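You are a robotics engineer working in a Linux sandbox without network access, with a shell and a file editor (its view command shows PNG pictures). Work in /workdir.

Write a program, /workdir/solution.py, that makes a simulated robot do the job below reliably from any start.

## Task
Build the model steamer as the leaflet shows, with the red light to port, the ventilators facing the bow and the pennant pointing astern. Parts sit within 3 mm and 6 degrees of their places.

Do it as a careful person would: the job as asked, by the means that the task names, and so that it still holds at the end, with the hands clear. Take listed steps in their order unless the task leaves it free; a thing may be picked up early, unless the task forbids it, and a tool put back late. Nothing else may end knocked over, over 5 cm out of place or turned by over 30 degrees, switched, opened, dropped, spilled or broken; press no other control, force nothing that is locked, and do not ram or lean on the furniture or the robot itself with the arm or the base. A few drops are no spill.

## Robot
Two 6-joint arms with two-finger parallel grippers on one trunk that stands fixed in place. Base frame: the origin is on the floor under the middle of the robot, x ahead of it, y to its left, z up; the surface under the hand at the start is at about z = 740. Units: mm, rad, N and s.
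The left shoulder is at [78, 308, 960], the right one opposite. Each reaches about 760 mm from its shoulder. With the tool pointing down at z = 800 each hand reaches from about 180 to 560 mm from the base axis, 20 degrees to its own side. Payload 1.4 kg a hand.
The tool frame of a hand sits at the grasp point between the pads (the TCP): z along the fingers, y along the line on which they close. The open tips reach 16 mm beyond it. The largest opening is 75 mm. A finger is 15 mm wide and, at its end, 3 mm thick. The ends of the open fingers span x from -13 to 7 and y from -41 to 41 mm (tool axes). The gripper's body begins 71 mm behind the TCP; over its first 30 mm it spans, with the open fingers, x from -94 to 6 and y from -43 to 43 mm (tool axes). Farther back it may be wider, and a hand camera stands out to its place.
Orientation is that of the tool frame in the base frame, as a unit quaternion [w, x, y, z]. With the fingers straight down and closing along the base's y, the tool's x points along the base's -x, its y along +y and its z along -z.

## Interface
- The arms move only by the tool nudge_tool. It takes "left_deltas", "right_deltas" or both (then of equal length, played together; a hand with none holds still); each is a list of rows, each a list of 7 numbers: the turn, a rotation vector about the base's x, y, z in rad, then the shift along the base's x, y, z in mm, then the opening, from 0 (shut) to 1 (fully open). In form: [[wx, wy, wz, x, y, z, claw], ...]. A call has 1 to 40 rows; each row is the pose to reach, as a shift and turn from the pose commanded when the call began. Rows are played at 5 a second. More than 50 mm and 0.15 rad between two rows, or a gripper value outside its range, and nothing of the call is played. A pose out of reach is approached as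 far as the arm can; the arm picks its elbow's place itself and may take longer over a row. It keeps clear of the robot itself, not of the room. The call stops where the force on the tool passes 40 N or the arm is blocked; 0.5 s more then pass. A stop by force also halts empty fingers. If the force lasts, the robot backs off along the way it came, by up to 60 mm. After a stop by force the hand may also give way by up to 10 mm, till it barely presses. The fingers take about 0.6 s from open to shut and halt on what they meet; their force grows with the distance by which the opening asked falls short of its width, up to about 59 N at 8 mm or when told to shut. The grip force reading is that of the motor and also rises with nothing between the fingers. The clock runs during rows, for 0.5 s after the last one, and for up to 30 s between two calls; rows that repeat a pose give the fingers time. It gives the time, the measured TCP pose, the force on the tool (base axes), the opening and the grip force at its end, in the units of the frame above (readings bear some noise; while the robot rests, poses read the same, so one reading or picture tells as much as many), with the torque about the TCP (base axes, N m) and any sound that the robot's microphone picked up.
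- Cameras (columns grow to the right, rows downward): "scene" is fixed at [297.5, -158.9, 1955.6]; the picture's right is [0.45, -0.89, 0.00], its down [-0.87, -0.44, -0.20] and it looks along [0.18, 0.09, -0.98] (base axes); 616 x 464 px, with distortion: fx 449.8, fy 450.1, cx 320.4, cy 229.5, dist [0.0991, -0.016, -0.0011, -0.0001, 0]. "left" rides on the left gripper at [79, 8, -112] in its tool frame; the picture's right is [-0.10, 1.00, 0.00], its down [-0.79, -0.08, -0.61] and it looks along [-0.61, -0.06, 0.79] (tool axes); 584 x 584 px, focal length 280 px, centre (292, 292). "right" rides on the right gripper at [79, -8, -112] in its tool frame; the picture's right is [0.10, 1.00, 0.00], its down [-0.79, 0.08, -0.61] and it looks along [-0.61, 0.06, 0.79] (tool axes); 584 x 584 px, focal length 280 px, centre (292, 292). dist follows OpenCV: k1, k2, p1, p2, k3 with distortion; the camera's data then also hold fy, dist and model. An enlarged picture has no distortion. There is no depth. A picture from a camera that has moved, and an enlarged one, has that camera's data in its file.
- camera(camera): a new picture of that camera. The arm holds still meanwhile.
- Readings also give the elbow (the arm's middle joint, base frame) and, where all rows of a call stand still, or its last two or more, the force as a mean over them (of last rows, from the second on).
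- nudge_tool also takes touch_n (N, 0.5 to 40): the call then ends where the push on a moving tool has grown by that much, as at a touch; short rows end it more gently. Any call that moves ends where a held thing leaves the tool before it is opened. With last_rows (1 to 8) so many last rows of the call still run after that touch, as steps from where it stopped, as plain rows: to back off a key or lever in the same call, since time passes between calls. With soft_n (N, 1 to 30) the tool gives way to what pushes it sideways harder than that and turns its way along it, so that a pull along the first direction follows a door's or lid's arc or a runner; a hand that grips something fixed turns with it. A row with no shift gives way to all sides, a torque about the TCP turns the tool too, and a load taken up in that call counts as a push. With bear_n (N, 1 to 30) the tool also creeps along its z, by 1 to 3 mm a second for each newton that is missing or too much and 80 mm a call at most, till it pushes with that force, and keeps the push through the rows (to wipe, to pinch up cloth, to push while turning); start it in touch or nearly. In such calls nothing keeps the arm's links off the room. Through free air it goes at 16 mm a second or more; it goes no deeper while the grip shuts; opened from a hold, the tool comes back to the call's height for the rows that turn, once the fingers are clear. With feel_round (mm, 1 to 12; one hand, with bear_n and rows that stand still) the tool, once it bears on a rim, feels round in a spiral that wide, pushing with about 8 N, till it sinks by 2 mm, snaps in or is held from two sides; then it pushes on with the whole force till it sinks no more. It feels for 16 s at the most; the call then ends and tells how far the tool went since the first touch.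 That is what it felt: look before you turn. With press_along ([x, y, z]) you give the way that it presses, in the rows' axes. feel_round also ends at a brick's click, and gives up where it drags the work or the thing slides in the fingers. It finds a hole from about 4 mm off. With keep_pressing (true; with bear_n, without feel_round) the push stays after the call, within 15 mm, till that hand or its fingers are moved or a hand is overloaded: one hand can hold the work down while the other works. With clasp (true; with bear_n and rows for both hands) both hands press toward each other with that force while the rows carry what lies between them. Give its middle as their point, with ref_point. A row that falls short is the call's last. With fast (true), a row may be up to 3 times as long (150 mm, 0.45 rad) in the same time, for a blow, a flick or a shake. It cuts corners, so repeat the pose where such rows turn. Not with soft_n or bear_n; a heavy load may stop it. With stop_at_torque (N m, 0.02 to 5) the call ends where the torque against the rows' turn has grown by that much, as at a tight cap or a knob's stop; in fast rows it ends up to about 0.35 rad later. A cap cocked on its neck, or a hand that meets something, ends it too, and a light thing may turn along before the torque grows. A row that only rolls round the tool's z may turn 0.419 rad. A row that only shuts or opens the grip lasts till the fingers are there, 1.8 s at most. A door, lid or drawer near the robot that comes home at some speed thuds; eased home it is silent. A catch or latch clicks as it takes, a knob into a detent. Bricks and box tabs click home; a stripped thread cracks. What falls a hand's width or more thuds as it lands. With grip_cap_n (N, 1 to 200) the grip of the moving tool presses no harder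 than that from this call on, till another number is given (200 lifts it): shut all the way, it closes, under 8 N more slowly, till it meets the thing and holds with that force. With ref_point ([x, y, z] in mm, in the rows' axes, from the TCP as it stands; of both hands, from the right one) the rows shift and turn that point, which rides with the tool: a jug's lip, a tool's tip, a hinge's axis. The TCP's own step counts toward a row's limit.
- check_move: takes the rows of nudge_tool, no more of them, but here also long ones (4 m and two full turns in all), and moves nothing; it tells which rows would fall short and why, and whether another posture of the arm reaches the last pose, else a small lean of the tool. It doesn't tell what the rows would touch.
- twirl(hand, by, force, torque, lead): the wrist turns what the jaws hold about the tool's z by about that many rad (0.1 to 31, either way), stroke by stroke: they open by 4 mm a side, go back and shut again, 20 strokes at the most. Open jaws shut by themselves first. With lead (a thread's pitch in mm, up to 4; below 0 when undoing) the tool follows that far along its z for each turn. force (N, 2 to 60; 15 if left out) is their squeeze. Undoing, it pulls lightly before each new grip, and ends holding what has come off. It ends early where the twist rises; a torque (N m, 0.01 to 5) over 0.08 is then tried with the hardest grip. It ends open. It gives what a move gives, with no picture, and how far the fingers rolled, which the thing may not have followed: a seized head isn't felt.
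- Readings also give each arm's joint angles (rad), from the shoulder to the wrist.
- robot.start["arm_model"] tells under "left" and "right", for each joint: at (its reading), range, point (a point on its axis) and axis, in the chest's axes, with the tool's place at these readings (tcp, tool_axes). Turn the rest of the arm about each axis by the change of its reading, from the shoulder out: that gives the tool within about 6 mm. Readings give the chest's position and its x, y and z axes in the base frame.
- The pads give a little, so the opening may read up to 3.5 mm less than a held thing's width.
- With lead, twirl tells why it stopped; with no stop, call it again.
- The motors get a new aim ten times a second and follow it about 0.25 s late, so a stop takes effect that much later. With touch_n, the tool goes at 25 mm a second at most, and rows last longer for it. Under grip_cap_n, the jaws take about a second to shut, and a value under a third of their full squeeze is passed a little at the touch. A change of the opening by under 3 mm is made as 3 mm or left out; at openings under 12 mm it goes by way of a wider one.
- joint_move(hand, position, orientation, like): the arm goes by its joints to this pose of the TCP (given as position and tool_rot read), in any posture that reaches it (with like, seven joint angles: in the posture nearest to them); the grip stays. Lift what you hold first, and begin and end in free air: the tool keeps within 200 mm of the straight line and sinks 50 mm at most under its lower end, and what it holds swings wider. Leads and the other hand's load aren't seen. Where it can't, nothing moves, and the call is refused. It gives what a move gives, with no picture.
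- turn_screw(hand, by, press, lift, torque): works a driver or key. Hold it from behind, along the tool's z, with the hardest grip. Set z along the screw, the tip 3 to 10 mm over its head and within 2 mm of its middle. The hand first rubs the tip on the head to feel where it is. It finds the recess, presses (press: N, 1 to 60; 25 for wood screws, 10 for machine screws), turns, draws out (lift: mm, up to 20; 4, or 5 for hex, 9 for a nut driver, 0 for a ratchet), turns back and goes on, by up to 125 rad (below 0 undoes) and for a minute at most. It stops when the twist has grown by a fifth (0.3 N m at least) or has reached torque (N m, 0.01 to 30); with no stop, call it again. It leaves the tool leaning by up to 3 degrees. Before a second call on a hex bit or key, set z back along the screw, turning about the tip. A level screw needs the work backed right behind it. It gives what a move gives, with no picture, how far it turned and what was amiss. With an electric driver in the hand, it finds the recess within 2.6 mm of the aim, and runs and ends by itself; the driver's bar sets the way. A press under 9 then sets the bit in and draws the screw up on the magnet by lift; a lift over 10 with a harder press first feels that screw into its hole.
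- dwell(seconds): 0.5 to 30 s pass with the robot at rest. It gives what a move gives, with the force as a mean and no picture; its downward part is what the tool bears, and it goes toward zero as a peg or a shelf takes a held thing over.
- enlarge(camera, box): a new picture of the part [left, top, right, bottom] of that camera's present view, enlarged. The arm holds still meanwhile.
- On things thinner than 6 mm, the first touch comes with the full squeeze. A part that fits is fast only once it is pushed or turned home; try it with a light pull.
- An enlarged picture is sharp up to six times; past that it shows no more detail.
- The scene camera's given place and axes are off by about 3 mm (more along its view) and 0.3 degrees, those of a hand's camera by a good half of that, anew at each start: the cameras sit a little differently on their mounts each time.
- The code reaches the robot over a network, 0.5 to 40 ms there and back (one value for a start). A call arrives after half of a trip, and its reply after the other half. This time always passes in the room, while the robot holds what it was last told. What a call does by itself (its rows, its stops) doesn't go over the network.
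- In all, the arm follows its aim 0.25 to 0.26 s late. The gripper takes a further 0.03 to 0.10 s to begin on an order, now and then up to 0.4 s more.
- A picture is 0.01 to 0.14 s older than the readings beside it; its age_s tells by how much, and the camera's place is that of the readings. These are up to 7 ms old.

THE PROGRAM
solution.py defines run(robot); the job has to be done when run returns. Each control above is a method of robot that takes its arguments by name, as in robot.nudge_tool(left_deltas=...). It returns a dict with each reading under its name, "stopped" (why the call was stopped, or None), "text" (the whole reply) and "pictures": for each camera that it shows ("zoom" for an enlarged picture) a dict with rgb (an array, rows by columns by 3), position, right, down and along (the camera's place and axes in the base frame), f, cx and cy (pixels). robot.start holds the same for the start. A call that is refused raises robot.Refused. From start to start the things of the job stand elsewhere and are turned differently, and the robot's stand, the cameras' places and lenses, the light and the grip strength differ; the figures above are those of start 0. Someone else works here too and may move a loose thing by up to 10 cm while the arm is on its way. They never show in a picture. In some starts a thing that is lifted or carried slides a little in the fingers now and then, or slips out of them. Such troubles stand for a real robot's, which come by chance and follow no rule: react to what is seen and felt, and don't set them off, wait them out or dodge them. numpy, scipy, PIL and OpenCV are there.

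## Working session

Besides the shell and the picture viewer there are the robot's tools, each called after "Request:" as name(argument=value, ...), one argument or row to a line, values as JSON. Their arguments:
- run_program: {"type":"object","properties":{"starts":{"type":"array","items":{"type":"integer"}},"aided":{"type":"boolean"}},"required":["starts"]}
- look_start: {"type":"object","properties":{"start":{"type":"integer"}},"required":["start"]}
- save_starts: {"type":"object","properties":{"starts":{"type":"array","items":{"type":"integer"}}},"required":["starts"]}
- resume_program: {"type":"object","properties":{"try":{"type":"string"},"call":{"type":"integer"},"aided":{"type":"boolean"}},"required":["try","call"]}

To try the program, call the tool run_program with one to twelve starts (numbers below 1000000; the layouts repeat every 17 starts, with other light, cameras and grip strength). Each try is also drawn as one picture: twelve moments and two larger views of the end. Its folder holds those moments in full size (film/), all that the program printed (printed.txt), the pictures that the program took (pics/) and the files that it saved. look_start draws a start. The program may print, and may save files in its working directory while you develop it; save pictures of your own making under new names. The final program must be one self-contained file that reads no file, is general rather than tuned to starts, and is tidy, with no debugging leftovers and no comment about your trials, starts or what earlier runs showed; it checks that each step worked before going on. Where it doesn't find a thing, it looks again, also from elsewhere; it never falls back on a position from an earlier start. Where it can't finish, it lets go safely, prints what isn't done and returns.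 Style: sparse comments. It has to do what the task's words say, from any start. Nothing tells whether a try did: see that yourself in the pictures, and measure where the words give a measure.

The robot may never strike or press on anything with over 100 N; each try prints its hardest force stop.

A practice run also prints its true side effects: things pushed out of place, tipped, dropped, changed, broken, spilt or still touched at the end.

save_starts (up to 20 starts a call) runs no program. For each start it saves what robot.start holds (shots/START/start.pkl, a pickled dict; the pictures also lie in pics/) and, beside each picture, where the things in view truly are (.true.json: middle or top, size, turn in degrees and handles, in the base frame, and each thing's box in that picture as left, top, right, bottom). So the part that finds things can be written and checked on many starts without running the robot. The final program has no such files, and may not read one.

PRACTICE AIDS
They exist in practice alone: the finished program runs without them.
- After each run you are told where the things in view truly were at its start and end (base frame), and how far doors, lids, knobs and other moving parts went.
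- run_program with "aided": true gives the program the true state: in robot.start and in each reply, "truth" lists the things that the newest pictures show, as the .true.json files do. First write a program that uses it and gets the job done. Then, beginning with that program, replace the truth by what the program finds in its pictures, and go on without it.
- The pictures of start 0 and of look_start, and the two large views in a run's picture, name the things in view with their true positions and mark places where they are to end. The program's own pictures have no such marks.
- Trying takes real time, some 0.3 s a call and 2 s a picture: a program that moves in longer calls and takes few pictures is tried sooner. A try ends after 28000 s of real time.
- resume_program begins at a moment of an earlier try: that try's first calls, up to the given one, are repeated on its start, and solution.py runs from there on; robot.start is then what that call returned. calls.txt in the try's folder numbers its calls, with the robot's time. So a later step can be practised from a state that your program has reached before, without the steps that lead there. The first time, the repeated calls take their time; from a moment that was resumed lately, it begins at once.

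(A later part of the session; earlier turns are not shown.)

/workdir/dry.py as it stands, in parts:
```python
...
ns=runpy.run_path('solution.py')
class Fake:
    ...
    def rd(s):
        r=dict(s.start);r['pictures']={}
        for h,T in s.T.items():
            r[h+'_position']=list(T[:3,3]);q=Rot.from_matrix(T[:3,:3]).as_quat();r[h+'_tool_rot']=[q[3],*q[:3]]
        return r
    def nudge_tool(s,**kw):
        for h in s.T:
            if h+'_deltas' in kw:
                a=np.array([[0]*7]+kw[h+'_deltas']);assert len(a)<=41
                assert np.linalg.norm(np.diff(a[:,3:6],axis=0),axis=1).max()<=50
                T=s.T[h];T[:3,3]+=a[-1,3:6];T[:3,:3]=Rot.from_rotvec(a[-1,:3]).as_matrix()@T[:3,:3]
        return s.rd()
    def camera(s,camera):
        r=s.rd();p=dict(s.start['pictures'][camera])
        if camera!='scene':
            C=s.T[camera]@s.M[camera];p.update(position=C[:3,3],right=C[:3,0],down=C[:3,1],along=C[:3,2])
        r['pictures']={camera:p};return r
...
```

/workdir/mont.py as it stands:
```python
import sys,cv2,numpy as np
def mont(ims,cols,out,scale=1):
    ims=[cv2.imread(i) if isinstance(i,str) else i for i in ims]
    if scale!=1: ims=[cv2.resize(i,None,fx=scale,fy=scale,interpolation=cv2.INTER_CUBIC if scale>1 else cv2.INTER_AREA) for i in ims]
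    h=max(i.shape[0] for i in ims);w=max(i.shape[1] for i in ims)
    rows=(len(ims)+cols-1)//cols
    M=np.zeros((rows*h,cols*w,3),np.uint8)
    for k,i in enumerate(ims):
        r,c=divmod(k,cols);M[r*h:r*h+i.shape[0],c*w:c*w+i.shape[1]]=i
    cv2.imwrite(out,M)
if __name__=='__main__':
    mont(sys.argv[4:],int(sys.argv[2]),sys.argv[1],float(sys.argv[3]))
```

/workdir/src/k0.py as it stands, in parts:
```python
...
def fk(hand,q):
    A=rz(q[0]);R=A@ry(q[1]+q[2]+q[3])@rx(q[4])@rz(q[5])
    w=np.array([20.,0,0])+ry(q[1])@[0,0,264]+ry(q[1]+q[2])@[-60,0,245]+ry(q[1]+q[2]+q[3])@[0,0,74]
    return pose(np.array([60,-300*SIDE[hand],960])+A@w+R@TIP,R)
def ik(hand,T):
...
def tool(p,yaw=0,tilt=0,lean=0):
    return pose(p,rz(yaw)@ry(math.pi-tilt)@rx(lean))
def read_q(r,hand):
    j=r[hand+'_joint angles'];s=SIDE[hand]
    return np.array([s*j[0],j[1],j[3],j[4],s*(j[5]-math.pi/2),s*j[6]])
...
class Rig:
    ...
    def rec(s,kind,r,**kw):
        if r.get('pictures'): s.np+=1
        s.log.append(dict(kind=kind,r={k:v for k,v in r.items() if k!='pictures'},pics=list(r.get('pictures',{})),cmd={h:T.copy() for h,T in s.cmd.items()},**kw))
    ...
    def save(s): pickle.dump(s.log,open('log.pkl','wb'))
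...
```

```bash
cd /workdir; cat > t15.py <<'E'
import runpy,pickle,numpy as np
import matplotlib
E
python3 t15.py; cat > t15.py <<'E'
import runpy,pickle,numpy as np,cv2,math
K=runpy.run_path('src/k0.py');DEG=math.pi/180
im=np.full((6*210,6*300,3),255,'u1')
for a,s in enumerate((0,4,8)):
    L=pickle.load(open(f'runs/007_start{s}/log.pkl','rb'))
    for b,h in enumerate(('right','left')):
        E=[e for e in L if e.get('hand')==h and e.get('tag') in('stair',)]
        q0=K['ik'](h,E[0]['cmd'][h])
        c=np.array([K['ik'](h,e['cmd'][h])-q0 for e in E])/DEG;q=np.array([K['read_q'](e['r'],h)-q0 for e in E])/DEG
        for j in range(6):
            x0,y0=(a*2+b)*300+150,j*210+105
            cv2.line(im,(x0-100,y0+100),(x0+100,y0-100),(200,200,200));cv2.line(im,(x0-120,y0),(x0+120,y0),(200,200,200));cv2.line(im,(x0,y0-100),(x0,y0+100),(200,200,200))
            P=np.c_[x0+c[:,j]*50,y0-q[:,j]*50].astype(np.int32);cv2.polylines(im,[P],False,(255,0,0))
            for p in P:cv2.circle(im,tuple(p),2,(0,0,255),-1)
        print(s,h)
        for e in L:
            if e.get('hand')==h and (e.get('tag') in('big','dwell') or e['kind']=='jm') and s==0:
                print('  ',e.get('tag'),(K['ik'](h,e['cmd'][h])-K['read_q'](e['r'],h))/DEG,(K['ik'](h,K['read_T'](e['r'],h))-K['read_q'](e['r'],h))/DEG)
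    if s!=4:
      for e in L:
        if e.get('tag')=='press': print('press',e['cmd']['left'][:3,3],np.array(e['r']['left_position'])-e['cmd']['left'][:3,3],e['r']['left_ft_force'])
cv2.imwrite('v/a.png',im)
E
python3 t15.py
```

```text
0 right
   None [-0.3   0.63 -0.66 -0.39  0.43 -0.25] [-0.06 -0.1   0.03 -0.17 -0.15  0.08]
   dwell [ 0.27  0.63 -0.66  0.53  0.66  0.55] [-0.03 -0.14  0.17 -0.18  0.08  0.03]
   dwell [ 0.27  0.63 -0.66  0.53  0.66  0.55] [ 0.   -0.1   0.08 -0.14  0.1   0.06]
   dwell [ 0.27  0.63 -0.66  0.53  0.54  0.55] [ 0.03 -0.09  0.06 -0.13 -0.03 -0.03]
   big [ 0.29  0.76 -0.73  0.66  0.67  0.45] [ 0.06 -0.02  0.    0.05  0.13  0.04]
   big [-0.14 -0.87  0.44 -0.35 -0.56 -0.38] [-0.02 -0.07  0.09 -0.15  0.08  0.11]
   big [ 0.46  0.76 -0.73  0.66  0.67  0.74] [-0.01 -0.07  0.05  0.   -0.02  0.01]
   big [-0.2  -0.87  0.67 -0.69 -0.85 -0.15] [-0.03 -0.06  0.13 -0.13 -0.09 -0.01]
   big [ 0.39  1.03 -1.12  1.04  0.66  0.44] [ 0.02 -0.07  0.07 -0.05  0.08  0.08]
   dwell [ 0.39  1.03 -1.12  1.04  0.66  0.44] [ 0.03 -0.04  0.02 -0.03  0.08  0.08]
0 left
   None [-0.01  0.77  0.39 -0.05 -0.44 -0.17] [ 0.02 -0.    0.04  0.03  0.05  0.01]
   dwell [ 0.27  0.54 -0.7   0.64  0.54  0.29] [-0.01  0.03 -0.07  0.04 -0.03  0.05]
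   dwell [ 0.27  0.54 -0.64  0.58  0.54  0.29] [ 0.02  0.08 -0.1   0.02 -0.02  0.08]
   dwell [ 0.27  0.54 -0.64  0.58  0.54  0.29] [ 0.01  0.07 -0.14  0.06 -0.04 -0.04]
   big [ 0.17  0.55 -0.6   0.54  0.55  0.31] [ 0.   -0.02  0.01 -0.07  0.04 -0.09]
   big [-0.09 -1.14  0.87 -0.87 -0.45 -0.18] [ 0.09  0.04 -0.14  0.12  0.01 -0.01]
   big [ 0.12  0.95 -0.94  0.77  0.44  0.54] [-0.05  0.08 -0.15  0.13  0.02  0.03]
   big [-0.2  -0.74  0.81 -0.93 -0.45 -0.47] [ 0.04  0.02  0.05 -0.02  0.01  0.03]
   big [ 0.22  0.65 -0.41  0.06  0.42  0.29] [-0.03 -0.04  0.05 -0.07 -0.13 -0.03]
   dwell [ 0.22  0.65 -0.41  0.06  0.42  0.29] [-0.   -0.01  0.01 -0.06 -0.12 -0.  ]
press [580. -10. 875.] [0.7 1.1 7. ] [1.5, -0.5, 2.3]
press [580. -10. 872.] [0.9 1.  8.1] [2.1, 0.0, 1.3]
press [580. -10. 869.] [1.5 0.6 9.4] [-1.2, 0.6, 1.7]
press [580. -10. 866.] [1.5 0.4 9.3] [0.9, -0.2, 1.8]
press [580. -10. 863.] [ 1.8  0.1 11.3] [0.4, -0.8, 1.9]
press [580. -10. 860.] [ 1.5  0.1 11.1] [0.1, 1.2, 2.1]
press [580. -10. 857.] [ 1.4  0.2 11. ] [-1.1, 0.6, 1.7]
press [580. -10. 854.] [ 1.5  0.  10.8] [1.6, -1.0, 1.9]
press [580. -10. 851.] [ 1.5  0.1 10.7] [1.2, 0.1, 1.5]
press [580. -10. 848.] [ 2.1 -0.4 11.7] [-0.7, 0.9, 1.3]
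press [580. -10. 845.] [ 2.8 -1.2 14.5] [1.4, 0.8, 3.6]
press [580. -10. 842.] [ 4.1 -1.8 17.2] [2.8, 0.3, 4.2]
press [580. -10. 839.] [ 5.6 -2.5 19.9] [0.3, 0.5, 4.2]
press [580. -10. 836.] [ 6.7 -3.  23. ] [2.0, -1.1, 4.3]
press [580. -10. 833.] [ 7.8 -3.8 26.2] [2.8, -2.2, 5.0]
press [580. -10. 830.] [ 8.6 -3.9 28.8] [-1.0, -0.3, 5.5]
press [580. -10. 827.] [10.4 -4.8 31.6] [1.8, -1.1, 5.9]
press [580. -10. 824.] [11.8 -5.9 34.5] [2.0, -2.1, 6.2]
press [580. -10. 821.] [13.1 -6.5 37.2] [-2.2, 1.6, 5.1]
press [580. -10. 818.] [14.1 -7.2 40.2] [1.3, -1.0, 7.2]
press [580. -10. 815.] [15.  -8.  43.1] [1.1, 0.0, 7.7]
press [580. -10. 812.] [16.4 -8.6 46.1] [-0.6, -0.2, 7.6]
press [580. -10. 905.] [-1.4  2.3 -9. ] [-3.4, 1.9, -2.3]
press [580. -10. 815.] [ 1.3  1.1 75. ] [-3.1, 2.6, -1.2]
4 right
4 left
8 right
8 left
press [630.  90. 875.] [ 2.3  1.7 12.1] [1.0, -0.9, 1.9]
press [630.  90. 872.] [0.1 2.2 8.3] [0.1, 0.0, 1.9]
press [630.  90. 869.] [-0.1  2.2  8.8] [1.3, -0.1, 1.5]
press [630.  90. 866.] [0.1 1.7 9.5] [0.4, -0.4, 1.9]
press [630.  90. 863.] [ 0.7  1.8 10.2] [-2.1, 0.3, 1.2]
press [630.  90. 860.] [ 1.3  1.4 12.2] [0.3, 0.4, 1.5]
press [630.  90. 857.] [ 1.4  1.5 11.6] [0.2, 0.7, 2.1]
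press [630.  90. 854.] [ 1.3  1.3 11.1] [0.3, 0.5, 1.1]
press [630.  90. 851.] [ 1.2  1.3 11.8] [-0.3, 0.6, 2.0]
press [630.  90. 848.] [ 1.1  1.3 12.5] [0.1, 0.3, 1.3]
press [630.  90. 845.] [ 1.8  1.6 11.5] [-0.2, 0.2, 2.3]
press [630.  90. 842.] [ 1.9  0.8 12.2] [0.6, -1.2, 1.4]
press [630.  90. 839.] [ 2.5  0.9 12.7] [0.9, 0.2, 1.8]
press [630.  90. 836.] [ 3.9  0.6 15.6] [0.4, -0.1, 2.6]
press [630.  90. 833.] [ 5.2 -0.4 18.4] [2.2, -0.3, 3.5]
press [630.  90. 830.] [ 6.1 -0.9 21.2] [1.6, -0.6, 4.4]
press [630.  90. 827.] [ 7.4 -1.1 23.9] [0.5, 0.0, 5.1]
press [630.  90. 824.] [ 9.  -1.5 26.6] [2.3, 0.0, 4.9]
press [630.  90. 821.] [10.3 -1.8 29.6] [2.2, -1.2, 5.4]
press [630.  90. 818.] [11.2 -2.  32.5] [-0.3, -0.5, 6.4]
press [630.  90. 815.] [12.3 -2.9 35.3] [0.2, 0.5, 6.0]
press [630.  90. 812.] [13.7 -3.5 38.2] [-0.3, -0.3, 7.2]
press [630.  90. 905.] [ -1.8   2.2 -17.3] [1.2, -0.5, -2.9]
press [630.  90. 815.] [-1.6  2.8 71.9] [-0.5, -0.5, -0.3]Traceback (most recent call last):
  File "/workdir/t15.py", line 2, in <module>
    import matplotlib
ModuleNotFoundError: No module named 'matplotlib'
```

View /workdir/v/a.png

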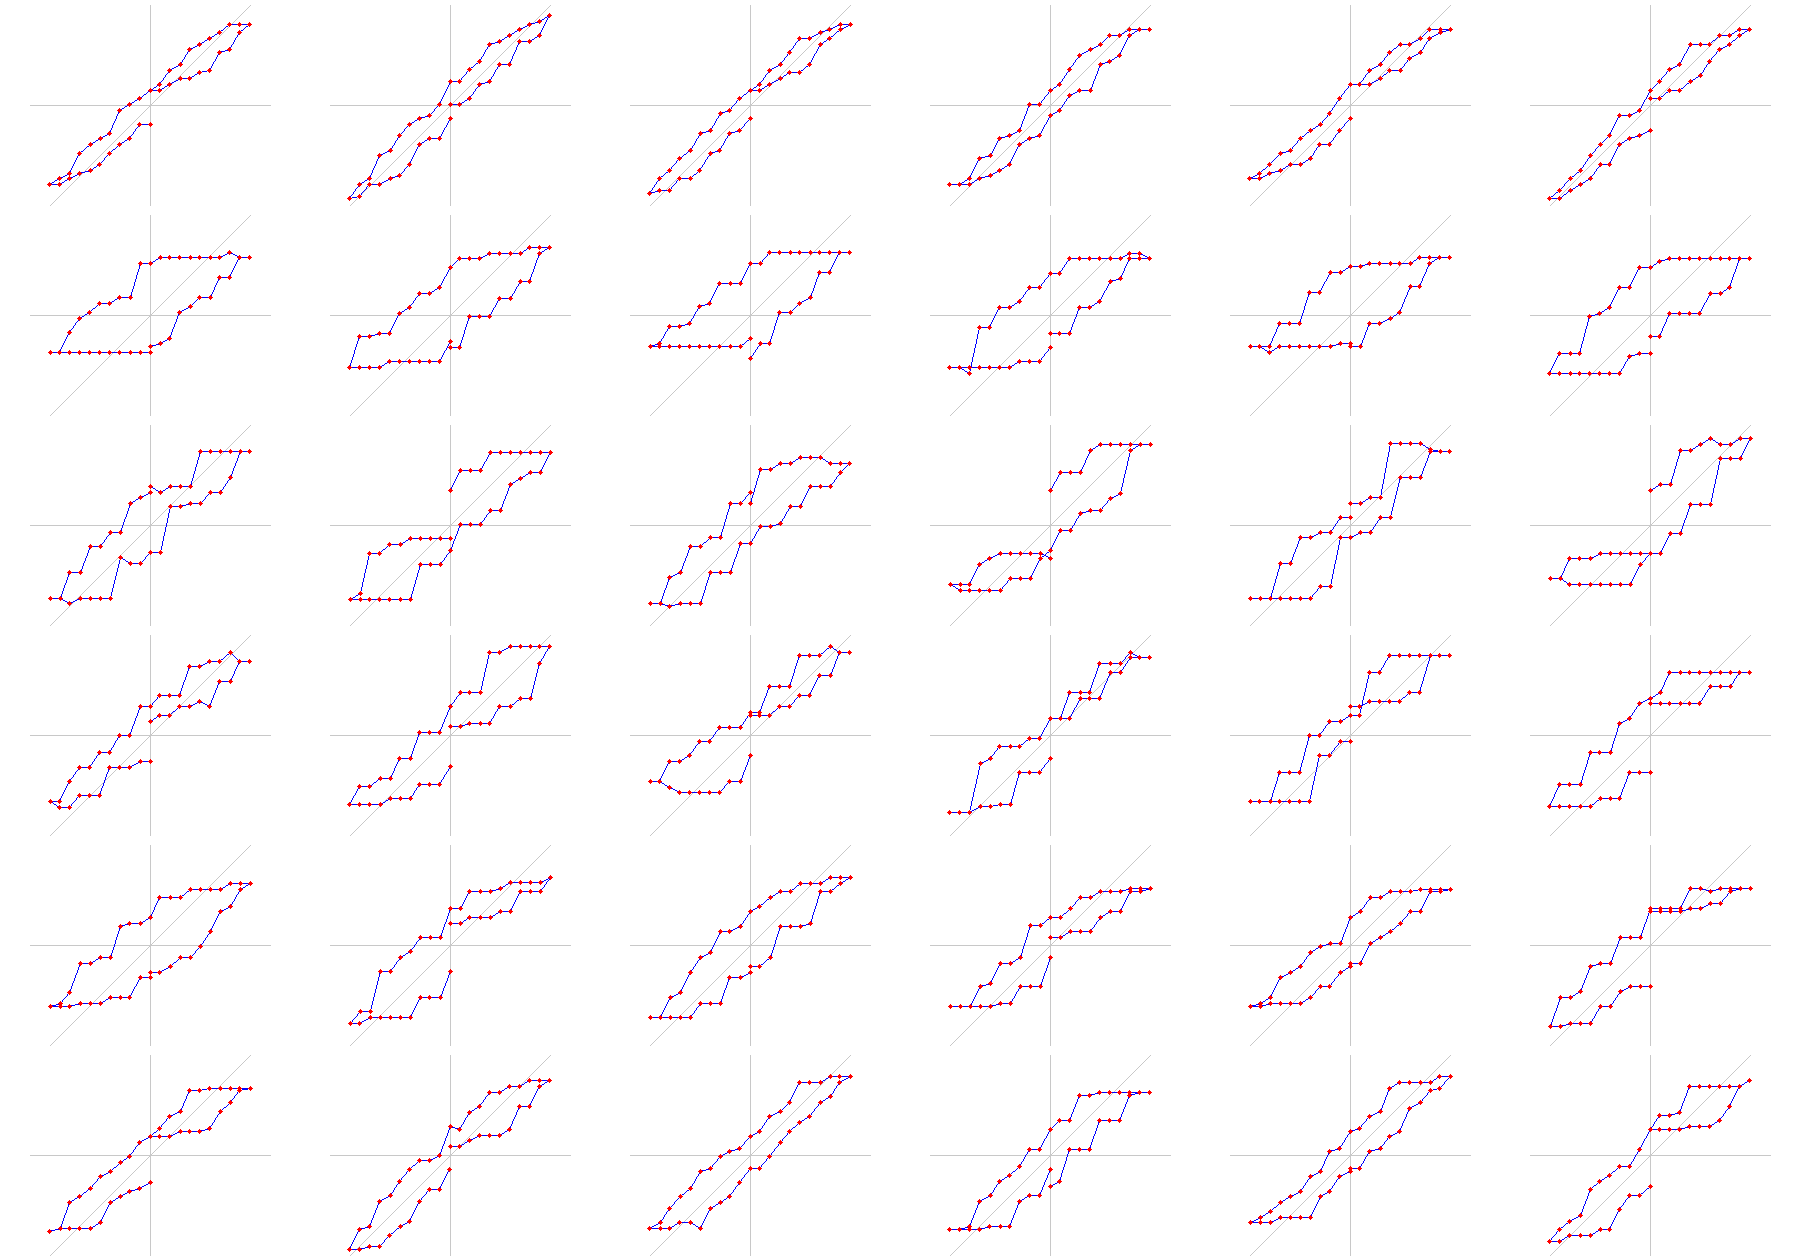

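```bash
cd /workdir
cat > e5.py <<'E'
def jm(g,hand,T):
    x,y,z,w=Rot.from_matrix(T[:3,:3]).as_quat()
    g.r=g.robot.joint_move(hand=hand,position=[float(v) for v in T[:3,3]],orientation=[w,x,y,z]);g.cmd[hand]=T.copy();g.rec('jm',g.r,hand=hand)
def run(robot):
    g=Rig(robot);d=math.radians;rng=np.random.default_rng(0)
    hand='right';T=tool([560,-150,940],d(10),d(40))
    jm(g,hand,T);q0=ik(hand,T)
    D=np.radians([.3,.9,.8,.6,.6,.4])
    def play(qs,**kw):
        g.play(hand,[fk(hand,q) for q in qs]);g.log[-1].update(kw)
    for j in range(5):
        for k in range(30):
            q=read_q(g.r,hand);s=np.sign(q0[j]-q[j]+rng.normal()*d(.7));a=s*D[j]*rng.uniform(1,3.5)
            p=q.copy();p[j]+=a
            play([q,p,q,q],tag='pulse',j=j,a=a)
    for mode,(A,n) in enumerate(((3,12),(3,30),(5,20),(2,20))):
        for k in range(15):
            q=q0+rng.normal(size=6)*d(.7)
            play([q+D*(A-(A-.8)*i/n)*(-1)**i for i in range(n)]+[q,q],tag='dither',mode=mode)
    for k in range(15):
        q=q0+rng.normal(size=6)*d(.7)
        play([q+D*(2.5-1.7*i/32)*(-1)**(i//2) for i in range(32)]+[q,q],tag='dither',mode=4)
    for e in g.log:e['r'].pop('truth',None)
    g.save()
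E
cat src/k0.py e5.py > solution.py; python3 dry.py 0 2>&1| tail -1 | cut -c1-200
```

```text
AssertionError
```

Request:
run_program(
  starts=[0,8],
  aided=true,
)

```text
start 0: the program crashed; ended at 201 s after 152 calls; force stops 0; side effects: none; picture: runs/008_start0/film.png
truly, at the start (base frame, mm): long saloon middle [384.0, 247.0, 764.0], turned 47.0 degrees; boat deck middle [440.0, -360.0, 768.0], turned -90.0 degrees; wheelhouse middle [539.0, 388.0, 759.0], turned 3.0 degrees; stern cabin middle [466.0, 117.0, 761.0], turned 74.0 degrees; funnel middle [626.0, 358.0, 774.0], turned -105.0 degrees; brass binnacle middle [561.0, 220.0, 760.0], turned 176.0 degrees; capstan middle [641.0, 214.0, 759.0], turned 83.0 degrees; red side light middle [640.0, -380.0, 759.0], turned -72.0 degrees; cowl ventilator middle [534.0, -374.0, 772.0], turned -53.0 degrees; lifeboat middle [396.0, 19.0, 761.0], turned -101.0 degrees; hatch cover middle [353.0, 111.0, 758.0], turned 10.0 degrees; green side light middle [545.0, -484.0, 749.0], turned 107.0 degrees; cowl ventilator middle [531.0, -442.0, 772.0], turned 147.0 degrees; lifeboat middle [408.0, -158.0, 761.0], turned -180.0 degrees; hatch cover middle [368.0, -57.0, 758.0], turned -83.0 degrees; foremast middle [340.0, -310.0, 826.0], turned -90.0 degrees
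truly, at the end (base frame, mm): long saloon middle [384.0, 247.0, 764.0], turned 47.0 degrees; boat deck middle [440.0, -360.0, 768.0], turned -90.0 degrees; wheelhouse middle [539.0, 388.0, 759.0], turned 3.0 degrees; stern cabin middle [466.0, 117.0, 761.0], turned 74.0 degrees; funnel middle [626.0, 358.0, 774.0], turned -105.0 degrees; brass binnacle middle [561.0, 220.0, 760.0], turned 176.0 degrees; capstan middle [641.0, 214.0, 759.0], turned 83.0 degrees; red side light middle [640.0, -380.0, 759.0], turned -72.0 degrees; cowl ventilator middle [534.0, -374.0, 772.0], turned -53.0 degrees; lifeboat middle [396.0, 19.0, 761.0], turned -101.0 degrees; hatch cover middle [353.0, 111.0, 758.0], turned 10.0 degrees; green side light middle [545.0, -484.0, 749.0], turned 107.0 degrees; cowl ventilator middle [531.0, -442.0, 772.0], turned 147.0 degrees; lifeboat middle [408.0, -158.0, 761.0], turned -180.0 degrees; hatch cover middle [368.0, -57.0, 758.0], turned -83.0 degrees; foremast middle [340.0, -310.0, 826.0], turned -90.0 degrees
Traceback (most recent call last):
  File "solution.py", line 104, in run
    play([q+D*(A-(A-.8)*i/n)*(-1)**i for i in range(n)]+[q,q],tag='dither',mode=mode)
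    ~~~~^^^^^^^^^^^^^^^^^^^^^^^^^^^^^^^^^^^^^^^^^^^^^^^^^^^^^^^^^^^^^^^^^^^^^^^^^^^^^
  File "solution.py", line 95, in play
    g.play(hand,[fk(hand,q) for q in qs]);g.log[-1].update(kw)
    ~~~~~~^^^^^^^^^^^^^^^^^^^^^^^^^^^^^^^
  File "solution.py", line 57, in play
    s.r=s.robot.nudge_tool(**{hand+'_deltas':rows},**kw)
        ~~~~~~~~~~~~~~~~~~^^^^^^^^^^^^^^^^^^^^^^^^^^^^^^
Refused: row 1 steps farther than a row can; nothing moved

start 8: the program crashed; ended at 199 s after 152 calls; force stops 0; side effects: none; picture: runs/008_start8/film.png
truly, at the start (base frame, mm): long saloon middle [410.0, 305.0, 764.0], turned -90.0 degrees; boat deck middle [490.0, -260.0, 768.0], turned -90.0 degrees; wheelhouse middle [480.0, 398.0, 769.0], turned -167.0 degrees; stern cabin middle [495.0, 285.0, 761.0], turned -90.0 degrees; funnel middle [596.0, 463.0, 774.0], turned 28.0 degrees; brass binnacle middle [727.0, 329.0, 747.0], turned 164.0 degrees; capstan middle [541.0, 206.0, 759.0], turned 54.0 degrees; red side light middle [350.0, -185.0, 746.0], turned 91.0 degrees; cowl ventilator middle [618.0, -233.0, 772.0], turned -25.0 degrees; lifeboat middle [366.0, -49.0, 761.0], turned -26.0 degrees; hatch cover middle [393.0, -142.0, 758.0], turned 105.0 degrees; green side light middle [588.0, -443.0, 749.0], turned 101.0 degrees; cowl ventilator middle [581.0, -341.0, 772.0], turned 118.0 degrees; lifeboat middle [489.0, -120.0, 761.0], turned -114.0 degrees; hatch cover middle [401.0, 25.0, 758.0], turned -132.0 degrees; foremast middle [390.0, -210.0, 826.0], turned -90.0 degrees
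truly, at the end (base frame, mm): long saloon middle [410.0, 305.0, 764.0], turned -90.0 degrees; boat deck middle [490.0, -260.0, 768.0], turned -90.0 degrees; wheelhouse middle [480.0, 398.0, 769.0], turned -167.0 degrees; stern cabin middle [495.0, 285.0, 761.0], turned -90.0 degrees; funnel middle [596.0, 463.0, 774.0], turned 28.0 degrees; brass binnacle middle [727.0, 329.0, 747.0], turned 164.0 degrees; capstan middle [541.0, 206.0, 759.0], turned 54.0 degrees; red side light middle [350.0, -185.0, 746.0], turned 91.0 degrees; cowl ventilator middle [618.0, -233.0, 772.0], turned -25.0 degrees; lifeboat middle [366.0, -49.0, 761.0], turned -26.0 degrees; hatch cover middle [393.0, -142.0, 758.0], turned 105.0 degrees; green side light middle [588.0, -443.0, 749.0], turned 101.0 degrees; lifeboat middle [489.0, -120.0, 761.0], turned -114.0 degrees; hatch cover middle [401.0, 25.0, 758.0], turned -132.0 degrees; foremast middle [390.0, -210.0, 826.0], turned -90.0 degrees; mainmast middle [390.0, -260.0, 822.0], turned -90.0 degrees
Traceback (most recent call last):
  File "solution.py", line 104, in run
    play([q+D*(A-(A-.8)*i/n)*(-1)**i for i in range(n)]+[q,q],tag='dither',mode=mode)
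    ~~~~^^^^^^^^^^^^^^^^^^^^^^^^^^^^^^^^^^^^^^^^^^^^^^^^^^^^^^^^^^^^^^^^^^^^^^^^^^^^^
  File "solution.py", line 95, in play
    g.play(hand,[fk(hand,q) for q in qs]);g.log[-1].update(kw)
    ~~~~~~^^^^^^^^^^^^^^^^^^^^^^^^^^^^^^^
  File "solution.py", line 57, in play
    s.r=s.robot.nudge_tool(**{hand+'_deltas':rows},**kw)
        ~~~~~~~~~~~~~~~~~~^^^^^^^^^^^^^^^^^^^^^^^^^^^^^^
Refused: row 2 steps farther than a row can; nothing moved
```

```bash
cd /workdir; python3 - <<'E'
s=open('e5.py').read()
s=s.replace("g.play(hand,[fk(hand,q) for q in qs]);","g.play(hand,[fk(hand,q) for q in qs],**({'fast':True} if kw['tag']=='dither' else {}));")
s=s.replace("((3,12),(3,30),(5,20),(2,20))","((3,12),(3,30),(4,20),(2,20))").replace("    for mode,","    D=D*[1,1,-1,-1,-1,1]\n    for mode,")
open('e5.py','w').write(s)
s=open('dry.py').read()
s=s.replace(".max()<=50",".max()<=(150 if kw.get('fast') else 50)\n                assert np.linalg.norm(np.diff(a[:,:3],axis=0),axis=1).max()<=(.45 if kw.get('fast') else .15)")
s=s.replace("    def camera(","    def joint_move(s,hand,position,orientation):\n        w,x,y,z=orientation;s.T[hand][:3,3]=position;s.T[hand][:3,:3]=Rot.from_quat([x,y,z,w]).as_matrix();return s.rd()\n    def camera(")
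s=s.replace("r[h+'_position']=list","j=ns['ik'](h,T);sd=ns['SIDE'][h]\n            if j is not None: r[h+'_joint angles']=[sd*j[0],j[1],0,j[2],j[3],sd*j[4]+np.pi/2,sd*j[5]]\n            r[h+'_position']=list")
open('dry.py','w').write(s)
E
cat src/k0.py e5.py > solution.py; python3 dry.py 0 2>&1| tail -1 | cut -c1-200
```

```text
dry ok
```

Request:
run_program(
  starts=[0],
  aided=true,
)

```text
start 0: the program ran to its end; ended at 614 s after 226 calls; force stops 0; side effects: none; picture: runs/009_start0/film.png
truly, at the start (base frame, mm): long saloon middle [384.0, 247.0, 764.0], turned 47.0 degrees; boat deck middle [440.0, -360.0, 768.0], turned -90.0 degrees; wheelhouse middle [539.0, 388.0, 759.0], turned 3.0 degrees; stern cabin middle [466.0, 117.0, 761.0], turned 74.0 degrees; funnel middle [626.0, 358.0, 774.0], turned -105.0 degrees; brass binnacle middle [561.0, 220.0, 760.0], turned 176.0 degrees; capstan middle [641.0, 214.0, 759.0], turned 83.0 degrees; red side light middle [640.0, -380.0, 759.0], turned -72.0 degrees; cowl ventilator middle [534.0, -374.0, 772.0], turned -53.0 degrees; lifeboat middle [396.0, 19.0, 761.0], turned -101.0 degrees; hatch cover middle [353.0, 111.0, 758.0], turned 10.0 degrees; green side light middle [545.0, -484.0, 749.0], turned 107.0 degrees; cowl ventilator middle [531.0, -442.0, 772.0], turned 147.0 degrees; lifeboat middle [408.0, -158.0, 761.0], turned -180.0 degrees; hatch cover middle [368.0, -57.0, 758.0], turned -83.0 degrees; foremast middle [340.0, -310.0, 826.0], turned -90.0 degrees
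truly, at the end (base frame, mm): long saloon middle [384.0, 247.0, 764.0], turned 47.0 degrees; boat deck middle [440.0, -360.0, 768.0], turned -90.0 degrees; wheelhouse middle [539.0, 388.0, 759.0], turned 3.0 degrees; stern cabin middle [466.0, 117.0, 761.0], turned 74.0 degrees; funnel middle [626.0, 358.0, 774.0], turned -105.0 degrees; brass binnacle middle [561.0, 220.0, 760.0], turned 176.0 degrees; capstan middle [641.0, 214.0, 759.0], turned 83.0 degrees; red side light middle [640.0, -380.0, 759.0], turned -72.0 degrees; cowl ventilator middle [534.0, -374.0, 772.0], turned -53.0 degrees; lifeboat middle [396.0, 19.0, 761.0], turned -101.0 degrees; hatch cover middle [353.0, 111.0, 758.0], turned 10.0 degrees; green side light middle [545.0, -484.0, 749.0], turned 107.0 degrees; cowl ventilator middle [531.0, -442.0, 772.0], turned 147.0 degrees; lifeboat middle [408.0, -158.0, 761.0], turned -180.0 degrees; hatch cover middle [368.0, -57.0, 758.0], turned -83.0 degrees; foremast middle [340.0, -310.0, 826.0], turned -90.0 degrees
```

```bash
cd /workdir; cat > t16.py <<'E'
import runpy,pickle,numpy as np,cv2,math
K=runpy.run_path('src/k0.py');DEG=math.pi/180
L=pickle.load(open('runs/009_start0/log.pkl','rb'));h='right'
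D=np.array([.3,.9,.8,.6,.6,.4])
for j in range(5):
    R=[]
    for a,b in zip(L,L[1:]):
        if b.get('tag')=='pulse' and b['j']==j:
            dq=(K['read_q'](b['r'],h)-K['read_q'](a['r'],h))/DEG;R.append((abs(b['a'])/DEG,dq[j]*np.sign(b['a']),np.abs(np.delete(dq,j)).max()))
    print(j,' '.join(f'{a:.2f}:{d:.2f}'+('*' if o>.13 else '') for a,d,o in sorted(R)))
for m in range(5):
    E=[e for e in L if e.get('tag')=='dither' and e['mode']==m]
    dq=np.array([K['read_q'](e['r'],h)-K['ik'](h,e['cmd'][h]) for e in E])/DEG;dp=np.array([e['r'][h+'_position']-e['cmd'][h][:3,3] for e in E])
    print(m,dq.mean(0),dq.std(0),dp.mean(0),dp.std(0))
E
python3 t16.py
```

```text
0 0.30:0.06 0.31:0.00 0.33:-0.00 0.34:-0.00 0.34:-0.00 0.39:-0.11 0.41:-0.06 0.43:-0.00 0.48:-0.11 0.50:0.11 0.53:0.00 0.54:-0.00 0.55:0.00 0.57:0.00 0.59:0.00 0.59:-0.00 0.62:-0.11 0.71:-0.00 0.77:0.17 0.79:-0.06 0.79:-0.00 0.84:-0.00 0.85:0.11 0.90:-0.00 0.92:0.11 0.97:0.11 0.97:0.11 0.98:0.11 1.00:0.11 1.04:0.06
1 0.94:0.00 0.96:-0.00 1.05:0.00 1.05:0.00 1.14:-0.11* 1.35:0.17 1.42:-0.00 1.87:0.11* 1.94:0.40 2.02:0.06 2.05:0.57 2.11:0.52* 2.21:0.52 2.41:0.97* 2.54:1.09 2.55:0.52* 2.55:0.69* 2.67:0.52 2.75:0.69 2.84:1.09* 2.98:1.20 2.99:0.92* 2.99:0.69* 3.00:0.92 3.02:1.20* 3.05:0.69 3.05:1.09 3.08:0.97 3.09:1.09* 3.14:1.49
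2 0.82:0.06 0.89:0.11 0.96:-0.00 1.08:-0.00 1.25:0.11 1.28:0.06 1.34:0.11 1.35:0.11 1.38:0.40 1.43:0.69 1.49:-0.11* 1.56:0.40 1.61:0.23 1.63:0.40 1.78:-0.00 1.91:0.80 1.92:0.34 1.97:0.69 2.14:0.17 2.35:0.63* 2.42:0.63 2.44:0.63 2.50:-0.11* 2.52:-0.00 2.53:0.34* 2.56:0.11 2.56:0.92* 2.65:-0.11* 2.69:0.23 2.72:0.52
3 0.61:0.17 0.69:0.00* 0.71:0.11 0.73:0.00 0.74:0.06* 0.87:0.00 0.87:0.11 0.89:-0.00 0.90:0.23 1.08:0.11 1.19:0.34 1.33:0.23 1.34:-0.11 1.35:0.00* 1.36:0.06 1.39:0.52 1.44:0.11 1.47:0.34 1.61:0.52 1.61:-0.00 1.67:0.40 1.67:0.23 1.80:0.52 1.90:-0.00 1.91:0.17* 1.97:0.11 1.97:0.69 2.04:0.80 2.07:0.63 2.07:0.69
4 0.66:0.06 0.70:0.00 0.78:0.29 0.81:0.11 1.04:0.00 1.14:0.23 1.17:0.23 1.19:0.06 1.21:0.11 1.24:0.23 1.31:0.11 1.33:-0.00 1.36:0.17 1.41:0.40 1.46:0.29 1.58:0.40 1.63:0.29 1.66:0.52 1.72:0.52 1.79:0.40 1.80:0.29 1.82:0.40* 1.83:0.46 1.87:0.46 1.90:0.40 1.92:0.40 1.95:0.46 1.97:0.52 2.07:0.57 2.09:0.57
0 [-0.01  0.11  0.12  0.1  -0.02 -0.06] [0.09 0.16 0.28 0.24 0.1  0.07] [-1.08 -0.23 -2.05] [0.72 0.55 1.36]
1 [-0.02  0.21 -0.08  0.21 -0.05 -0.09] [0.07 0.16 0.15 0.17 0.11 0.07] [-0.49 -0.15 -1.69] [0.48 0.66 1.06]
2 [-0.04  0.09  0.22  0.07 -0.02 -0.01] [0.07 0.15 0.27 0.22 0.11 0.07] [-1.25 -0.61 -2.37] [0.84 0.69 0.86]
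3 [-0.02  0.11  0.04  0.23  0.02 -0.02] [0.09 0.11 0.23 0.17 0.11 0.05] [-0.95 -0.36 -1.83] [0.74 0.68 1.39]
4 [-0.01  0.13  0.19  0.13  0.05 -0.09] [0.05 0.12 0.25 0.19 0.11 0.08] [-1.21 -0.69 -2.71] [0.83 0.43 1.81]
```

```bash
cd /workdir
cat > t17.py <<'E'
import runpy,pickle,numpy as np,cv2,math
K=runpy.run_path('src/k0.py');DEG=math.pi/180
rx,ry,rz,pose,ik=[K[k] for k in('rx','ry','rz','pose','ik')]
def frames(hand,q):
    s=K['SIDE'][hand];o=np.array([60,-300*s,960.]);A=rz(q[0]);out=[(o,A[:,2])]
    p=o+A@[20,0,0];out.append((p,A[:,1]));p=p+A@ry(q[1])@[0,0,264];out.append((p,A[:,1]))
    p=p+A@ry(q[1]+q[2])@[-60,0,245];out.append((p,A[:,1]));R=A@ry(q[1]+q[2]+q[3]);p=p+R@[0,0,74];out.append((p,R[:,0]))
    R=R@rx(q[4]);out.append((p,R[:,2]))
    return out
# stiffness
X=[];Y=[]
for s in (0,4,8):
  for e in pickle.load(open(f'runs/007_start{s}/log.pkl','rb')):
    if e['kind']=='move' and not e['r']['stopped']:
        h=e['hand'];q=K['read_q'](e['r'],h);P=np.array(e['r'][h+'_position']);w=np.r_[e['r'][h+'_torque'],e['r'][h+'_ft_force']]
        J=np.array([np.r_[a,np.cross(a,P-p)/1000] for p,a in frames(h,q)]);X.append(ik(h,e['cmd'][h])-q);Y.append(J@w)
X=np.array(X);Y=np.array(Y)
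for j in range(6):
    c=np.polyfit(X[:,j],Y[:,j],1);print(j,c,np.std(Y[:,j]-np.polyval(c,X[:,j])),X[:,j].max()/DEG,X[:,j].min()/DEG)
for cx,cy in((530,-130),(580,-80),(580,-30),(580,20),(630,20)):
  for name,pts in(('saloon',[(cx,cy+5+o,835+20+15) for o in(-50,0,50)]),('boatS',[(cx-38,cy+52,868+15+12)]),('boatP',[(cx+38,cy+52,868+15+12)]),('sky',[(cx,cy+5+o,863+12+15) for o in (-20,0,40)])):
    out=[]
    for P in pts:
      for h in('left','right'):
        best=None
        for lean in range(0,60,2):
            for pitch in range(-70,71,5):
                for yaw in(90,-90):
                    R=ry(-lean*DEG)@rx(pitch*DEG)@rz(yaw*DEG)@ry(math.pi)
                    q=ik(h,pose(P,R))
                    if q is not None and q[2]>33*DEG and max(abs(q[3:5]))<84*DEG and abs(q[5])<112*DEG and best is None: best=(lean,pitch,yaw)
        out.append(f'{h[0]}{best}')
    print(cx,cy,name,*out)
E
python3 t17.py
```

```text
0 [-44.5    0.01] 0.2624665215456787 0.5027350618824027 -0.5218858808227633
1 [-28.38  -0.2 ] 0.8775597466741155 3.024794419965175 -1.3761243946066561
2 [-82.22   0.04] 0.6268934099103415 2.1431213945972027 -1.7627955889280191
3 [49.18  0.1 ] 0.5898697211317374 1.4601210426148397 -1.0718786119563084
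4 [ 4.79 -0.01] 0.10435365033088455 1.0553019513999908 -1.0301064895738468
5 [-8.38  0.  ] 0.043363114849554706 0.7442570128267627 -0.6762114344142357
530 -130 saloon l(0, -70, -90) r(0, -15, -90) l(0, -70, -90) r(0, -5, -90) l(0, -70, -90) r(0, 0, -90)
530 -130 boatS l(0, -70, -90) r(0, 5, -90)
530 -130 boatP l(0, -70, -90) r(0, 30, -90)
530 -130 sky l(0, -70, -90) r(0, -5, -90) l(0, -70, -90) r(0, 0, -90) l(0, -70, -90) r(0, 5, -90)
580 -80 saloon l(4, -70, -90) r(0, 35, -90) l(0, -70, -90) r(0, 35, -90) l(0, -70, -90) r(0, 40, -90)
580 -80 boatS l(0, -70, -90) r(0, 20, -90)
580 -80 boatP l(10, -70, -90) r(6, 70, 90)
580 -80 sky l(0, -70, -90) r(0, 40, -90) l(0, -70, -90) r(0, 40, -90) l(0, -70, -90) r(0, 45, -90)
580 -30 saloon l(0, -70, -90) r(0, 35, -90) l(0, -70, -90) r(0, 40, -90) l(0, -70, -90) r(0, 60, 90)
580 -30 boatS l(0, -70, -90) r(0, 50, 90)
580 -30 boatP l(6, -70, -90) r(8, 70, 90)
580 -30 sky l(0, -70, -90) r(0, 45, -90) l(0, -70, -90) r(0, 45, -90) l(0, -70, -90) r(0, 65, 90)
580 20 saloon l(0, -70, -90) r(0, 40, -90) l(0, -70, -90) r(0, 60, 90) l(0, -70, 90) r(0, 70, 90)
580 20 boatS l(0, -70, 90) r(0, 55, 90)
580 20 boatP l(8, -70, -90) r(14, 70, 90)
580 20 sky l(0, -70, -90) r(0, 60, 90) l(0, -70, -90) r(0, 65, 90) l(0, -70, 90) r(0, 70, 90)
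630 20 saloon l(12, -70, -90) r(10, 70, 90) l(10, -70, -90) r(12, 70, 90) l(10, -70, -90) r(20, 70, 90)
630 20 boatS l(0, -70, 90) r(2, 70, 90)
630 20 boatP l(26, -70, -90) r(40, 55, 90)
630 20 sky l(12, -70, -90) r(12, 70, 90) l(10, -70, -90) r(14, 70, 90) l(10, -70, -90) r(18, 70, 90)
```

```bash
cd /workdir; ls runs/006_start0/pics | grep png | sed -n 12,50p | tr '\n' ' '; python3 mont.py v/a.png 3 1.1 runs/006_start0/pics/{015,033,051}_zoom.png runs/006_start0/pics/{014,032,050}_right.png
```

```text
012_zoom.png 017_right.png 018_zoom.png 019_right.png 020_zoom.png 021_left.png 022_zoom.png 025_right.png 026_zoom.png 027_right.png 028_zoom.png 029_left.png 030_zoom.png 034_right.png 035_zoom.png 036_right.png 037_zoom.png 038_left.png 039_zoom.png 042_right.png 043_zoom.png 044_right.png 045_zoom.png 046_left.png 047_zoom.png 051_right.png 052_zoom.png 053_right.png 054_zoom.png 055_left.png 056_zoom.png 062_right.png 063_zoom.png 064_right.png 065_zoom.png 067_right.png 068_zoom.png 069_right.png 070_zoom.png [ WARN:0@0.008] global loadsave.cpp:275 findDecoder imread_('runs/006_start0/pics/015_zoom.png'): can't open/read file: check file path/integrity
[ WARN:0@0.008] global loadsave.cpp:275 findDecoder imread_('runs/006_start0/pics/033_zoom.png'): can't open/read file: check file path/integrity
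[ WARN:0@0.008] global loadsave.cpp:275 findDecoder imread_('runs/006_start0/pics/051_zoom.png'): can't open/read file: check file path/integrity
[ WARN:0@0.008] global loadsave.cpp:275 findDecoder imread_('runs/006_start0/pics/014_right.png'): can't open/read file: check file path/integrity
[ WARN:0@0.008] global loadsave.cpp:275 findDecoder imread_('runs/006_start0/pics/032_right.png'): can't open/read file: check file path/integrity
[ WARN:0@0.008] global loadsave.cpp:275 findDecoder imread_('runs/006_start0/pics/050_right.png'): can't open/read file: check file path/integrity
Traceback (most recent call last):
  File "/workdir/mont.py", line 12, in <module>
    mont(sys.argv[4:],int(sys.argv[2]),sys.argv[1],float(sys.argv[3]))
    ~~~~^^^^^^^^^^^^^^^^^^^^^^^^^^^^^^^^^^^^^^^^^^^^^^^^^^^^^^^^^^^^^^
  File "/workdir/mont.py", line 4, in mont
    if scale!=1: ims=[cv2.resize(i,None,fx=scale,fy=scale,interpolation=cv2.INTER_CUBIC if scale>1 else cv2.INTER_AREA) for i in ims]
                      ~~~~~~~~~~^^^^^^^^^^^^^^^^^^^^^^^^^^^^^^^^^^^^^^^^^^^^^^^^^^^^^^^^^^^^^^^^^^^^^^^^^^^^^^^^^^^^^^^
cv2.error: OpenCV(4.12.0) /io/opencv/modules/imgproc/src/resize.cpp:4208: error: (-215:Assertion failed) !ssize.empty() in function 'resize'
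```

```bash
cd /workdir; python3 mont.py v/a.png 3 1.1 runs/006_start0/pics/{018,035,052,020,037,022}_zoom.png; python3 -c "
import cv2
a=cv2.imread('v/a.png');cv2.imwrite('v/a.png',(255*(a[::-1,::-1]/255.)**.7).astype('u1'))"
```

```text
(no output)
```

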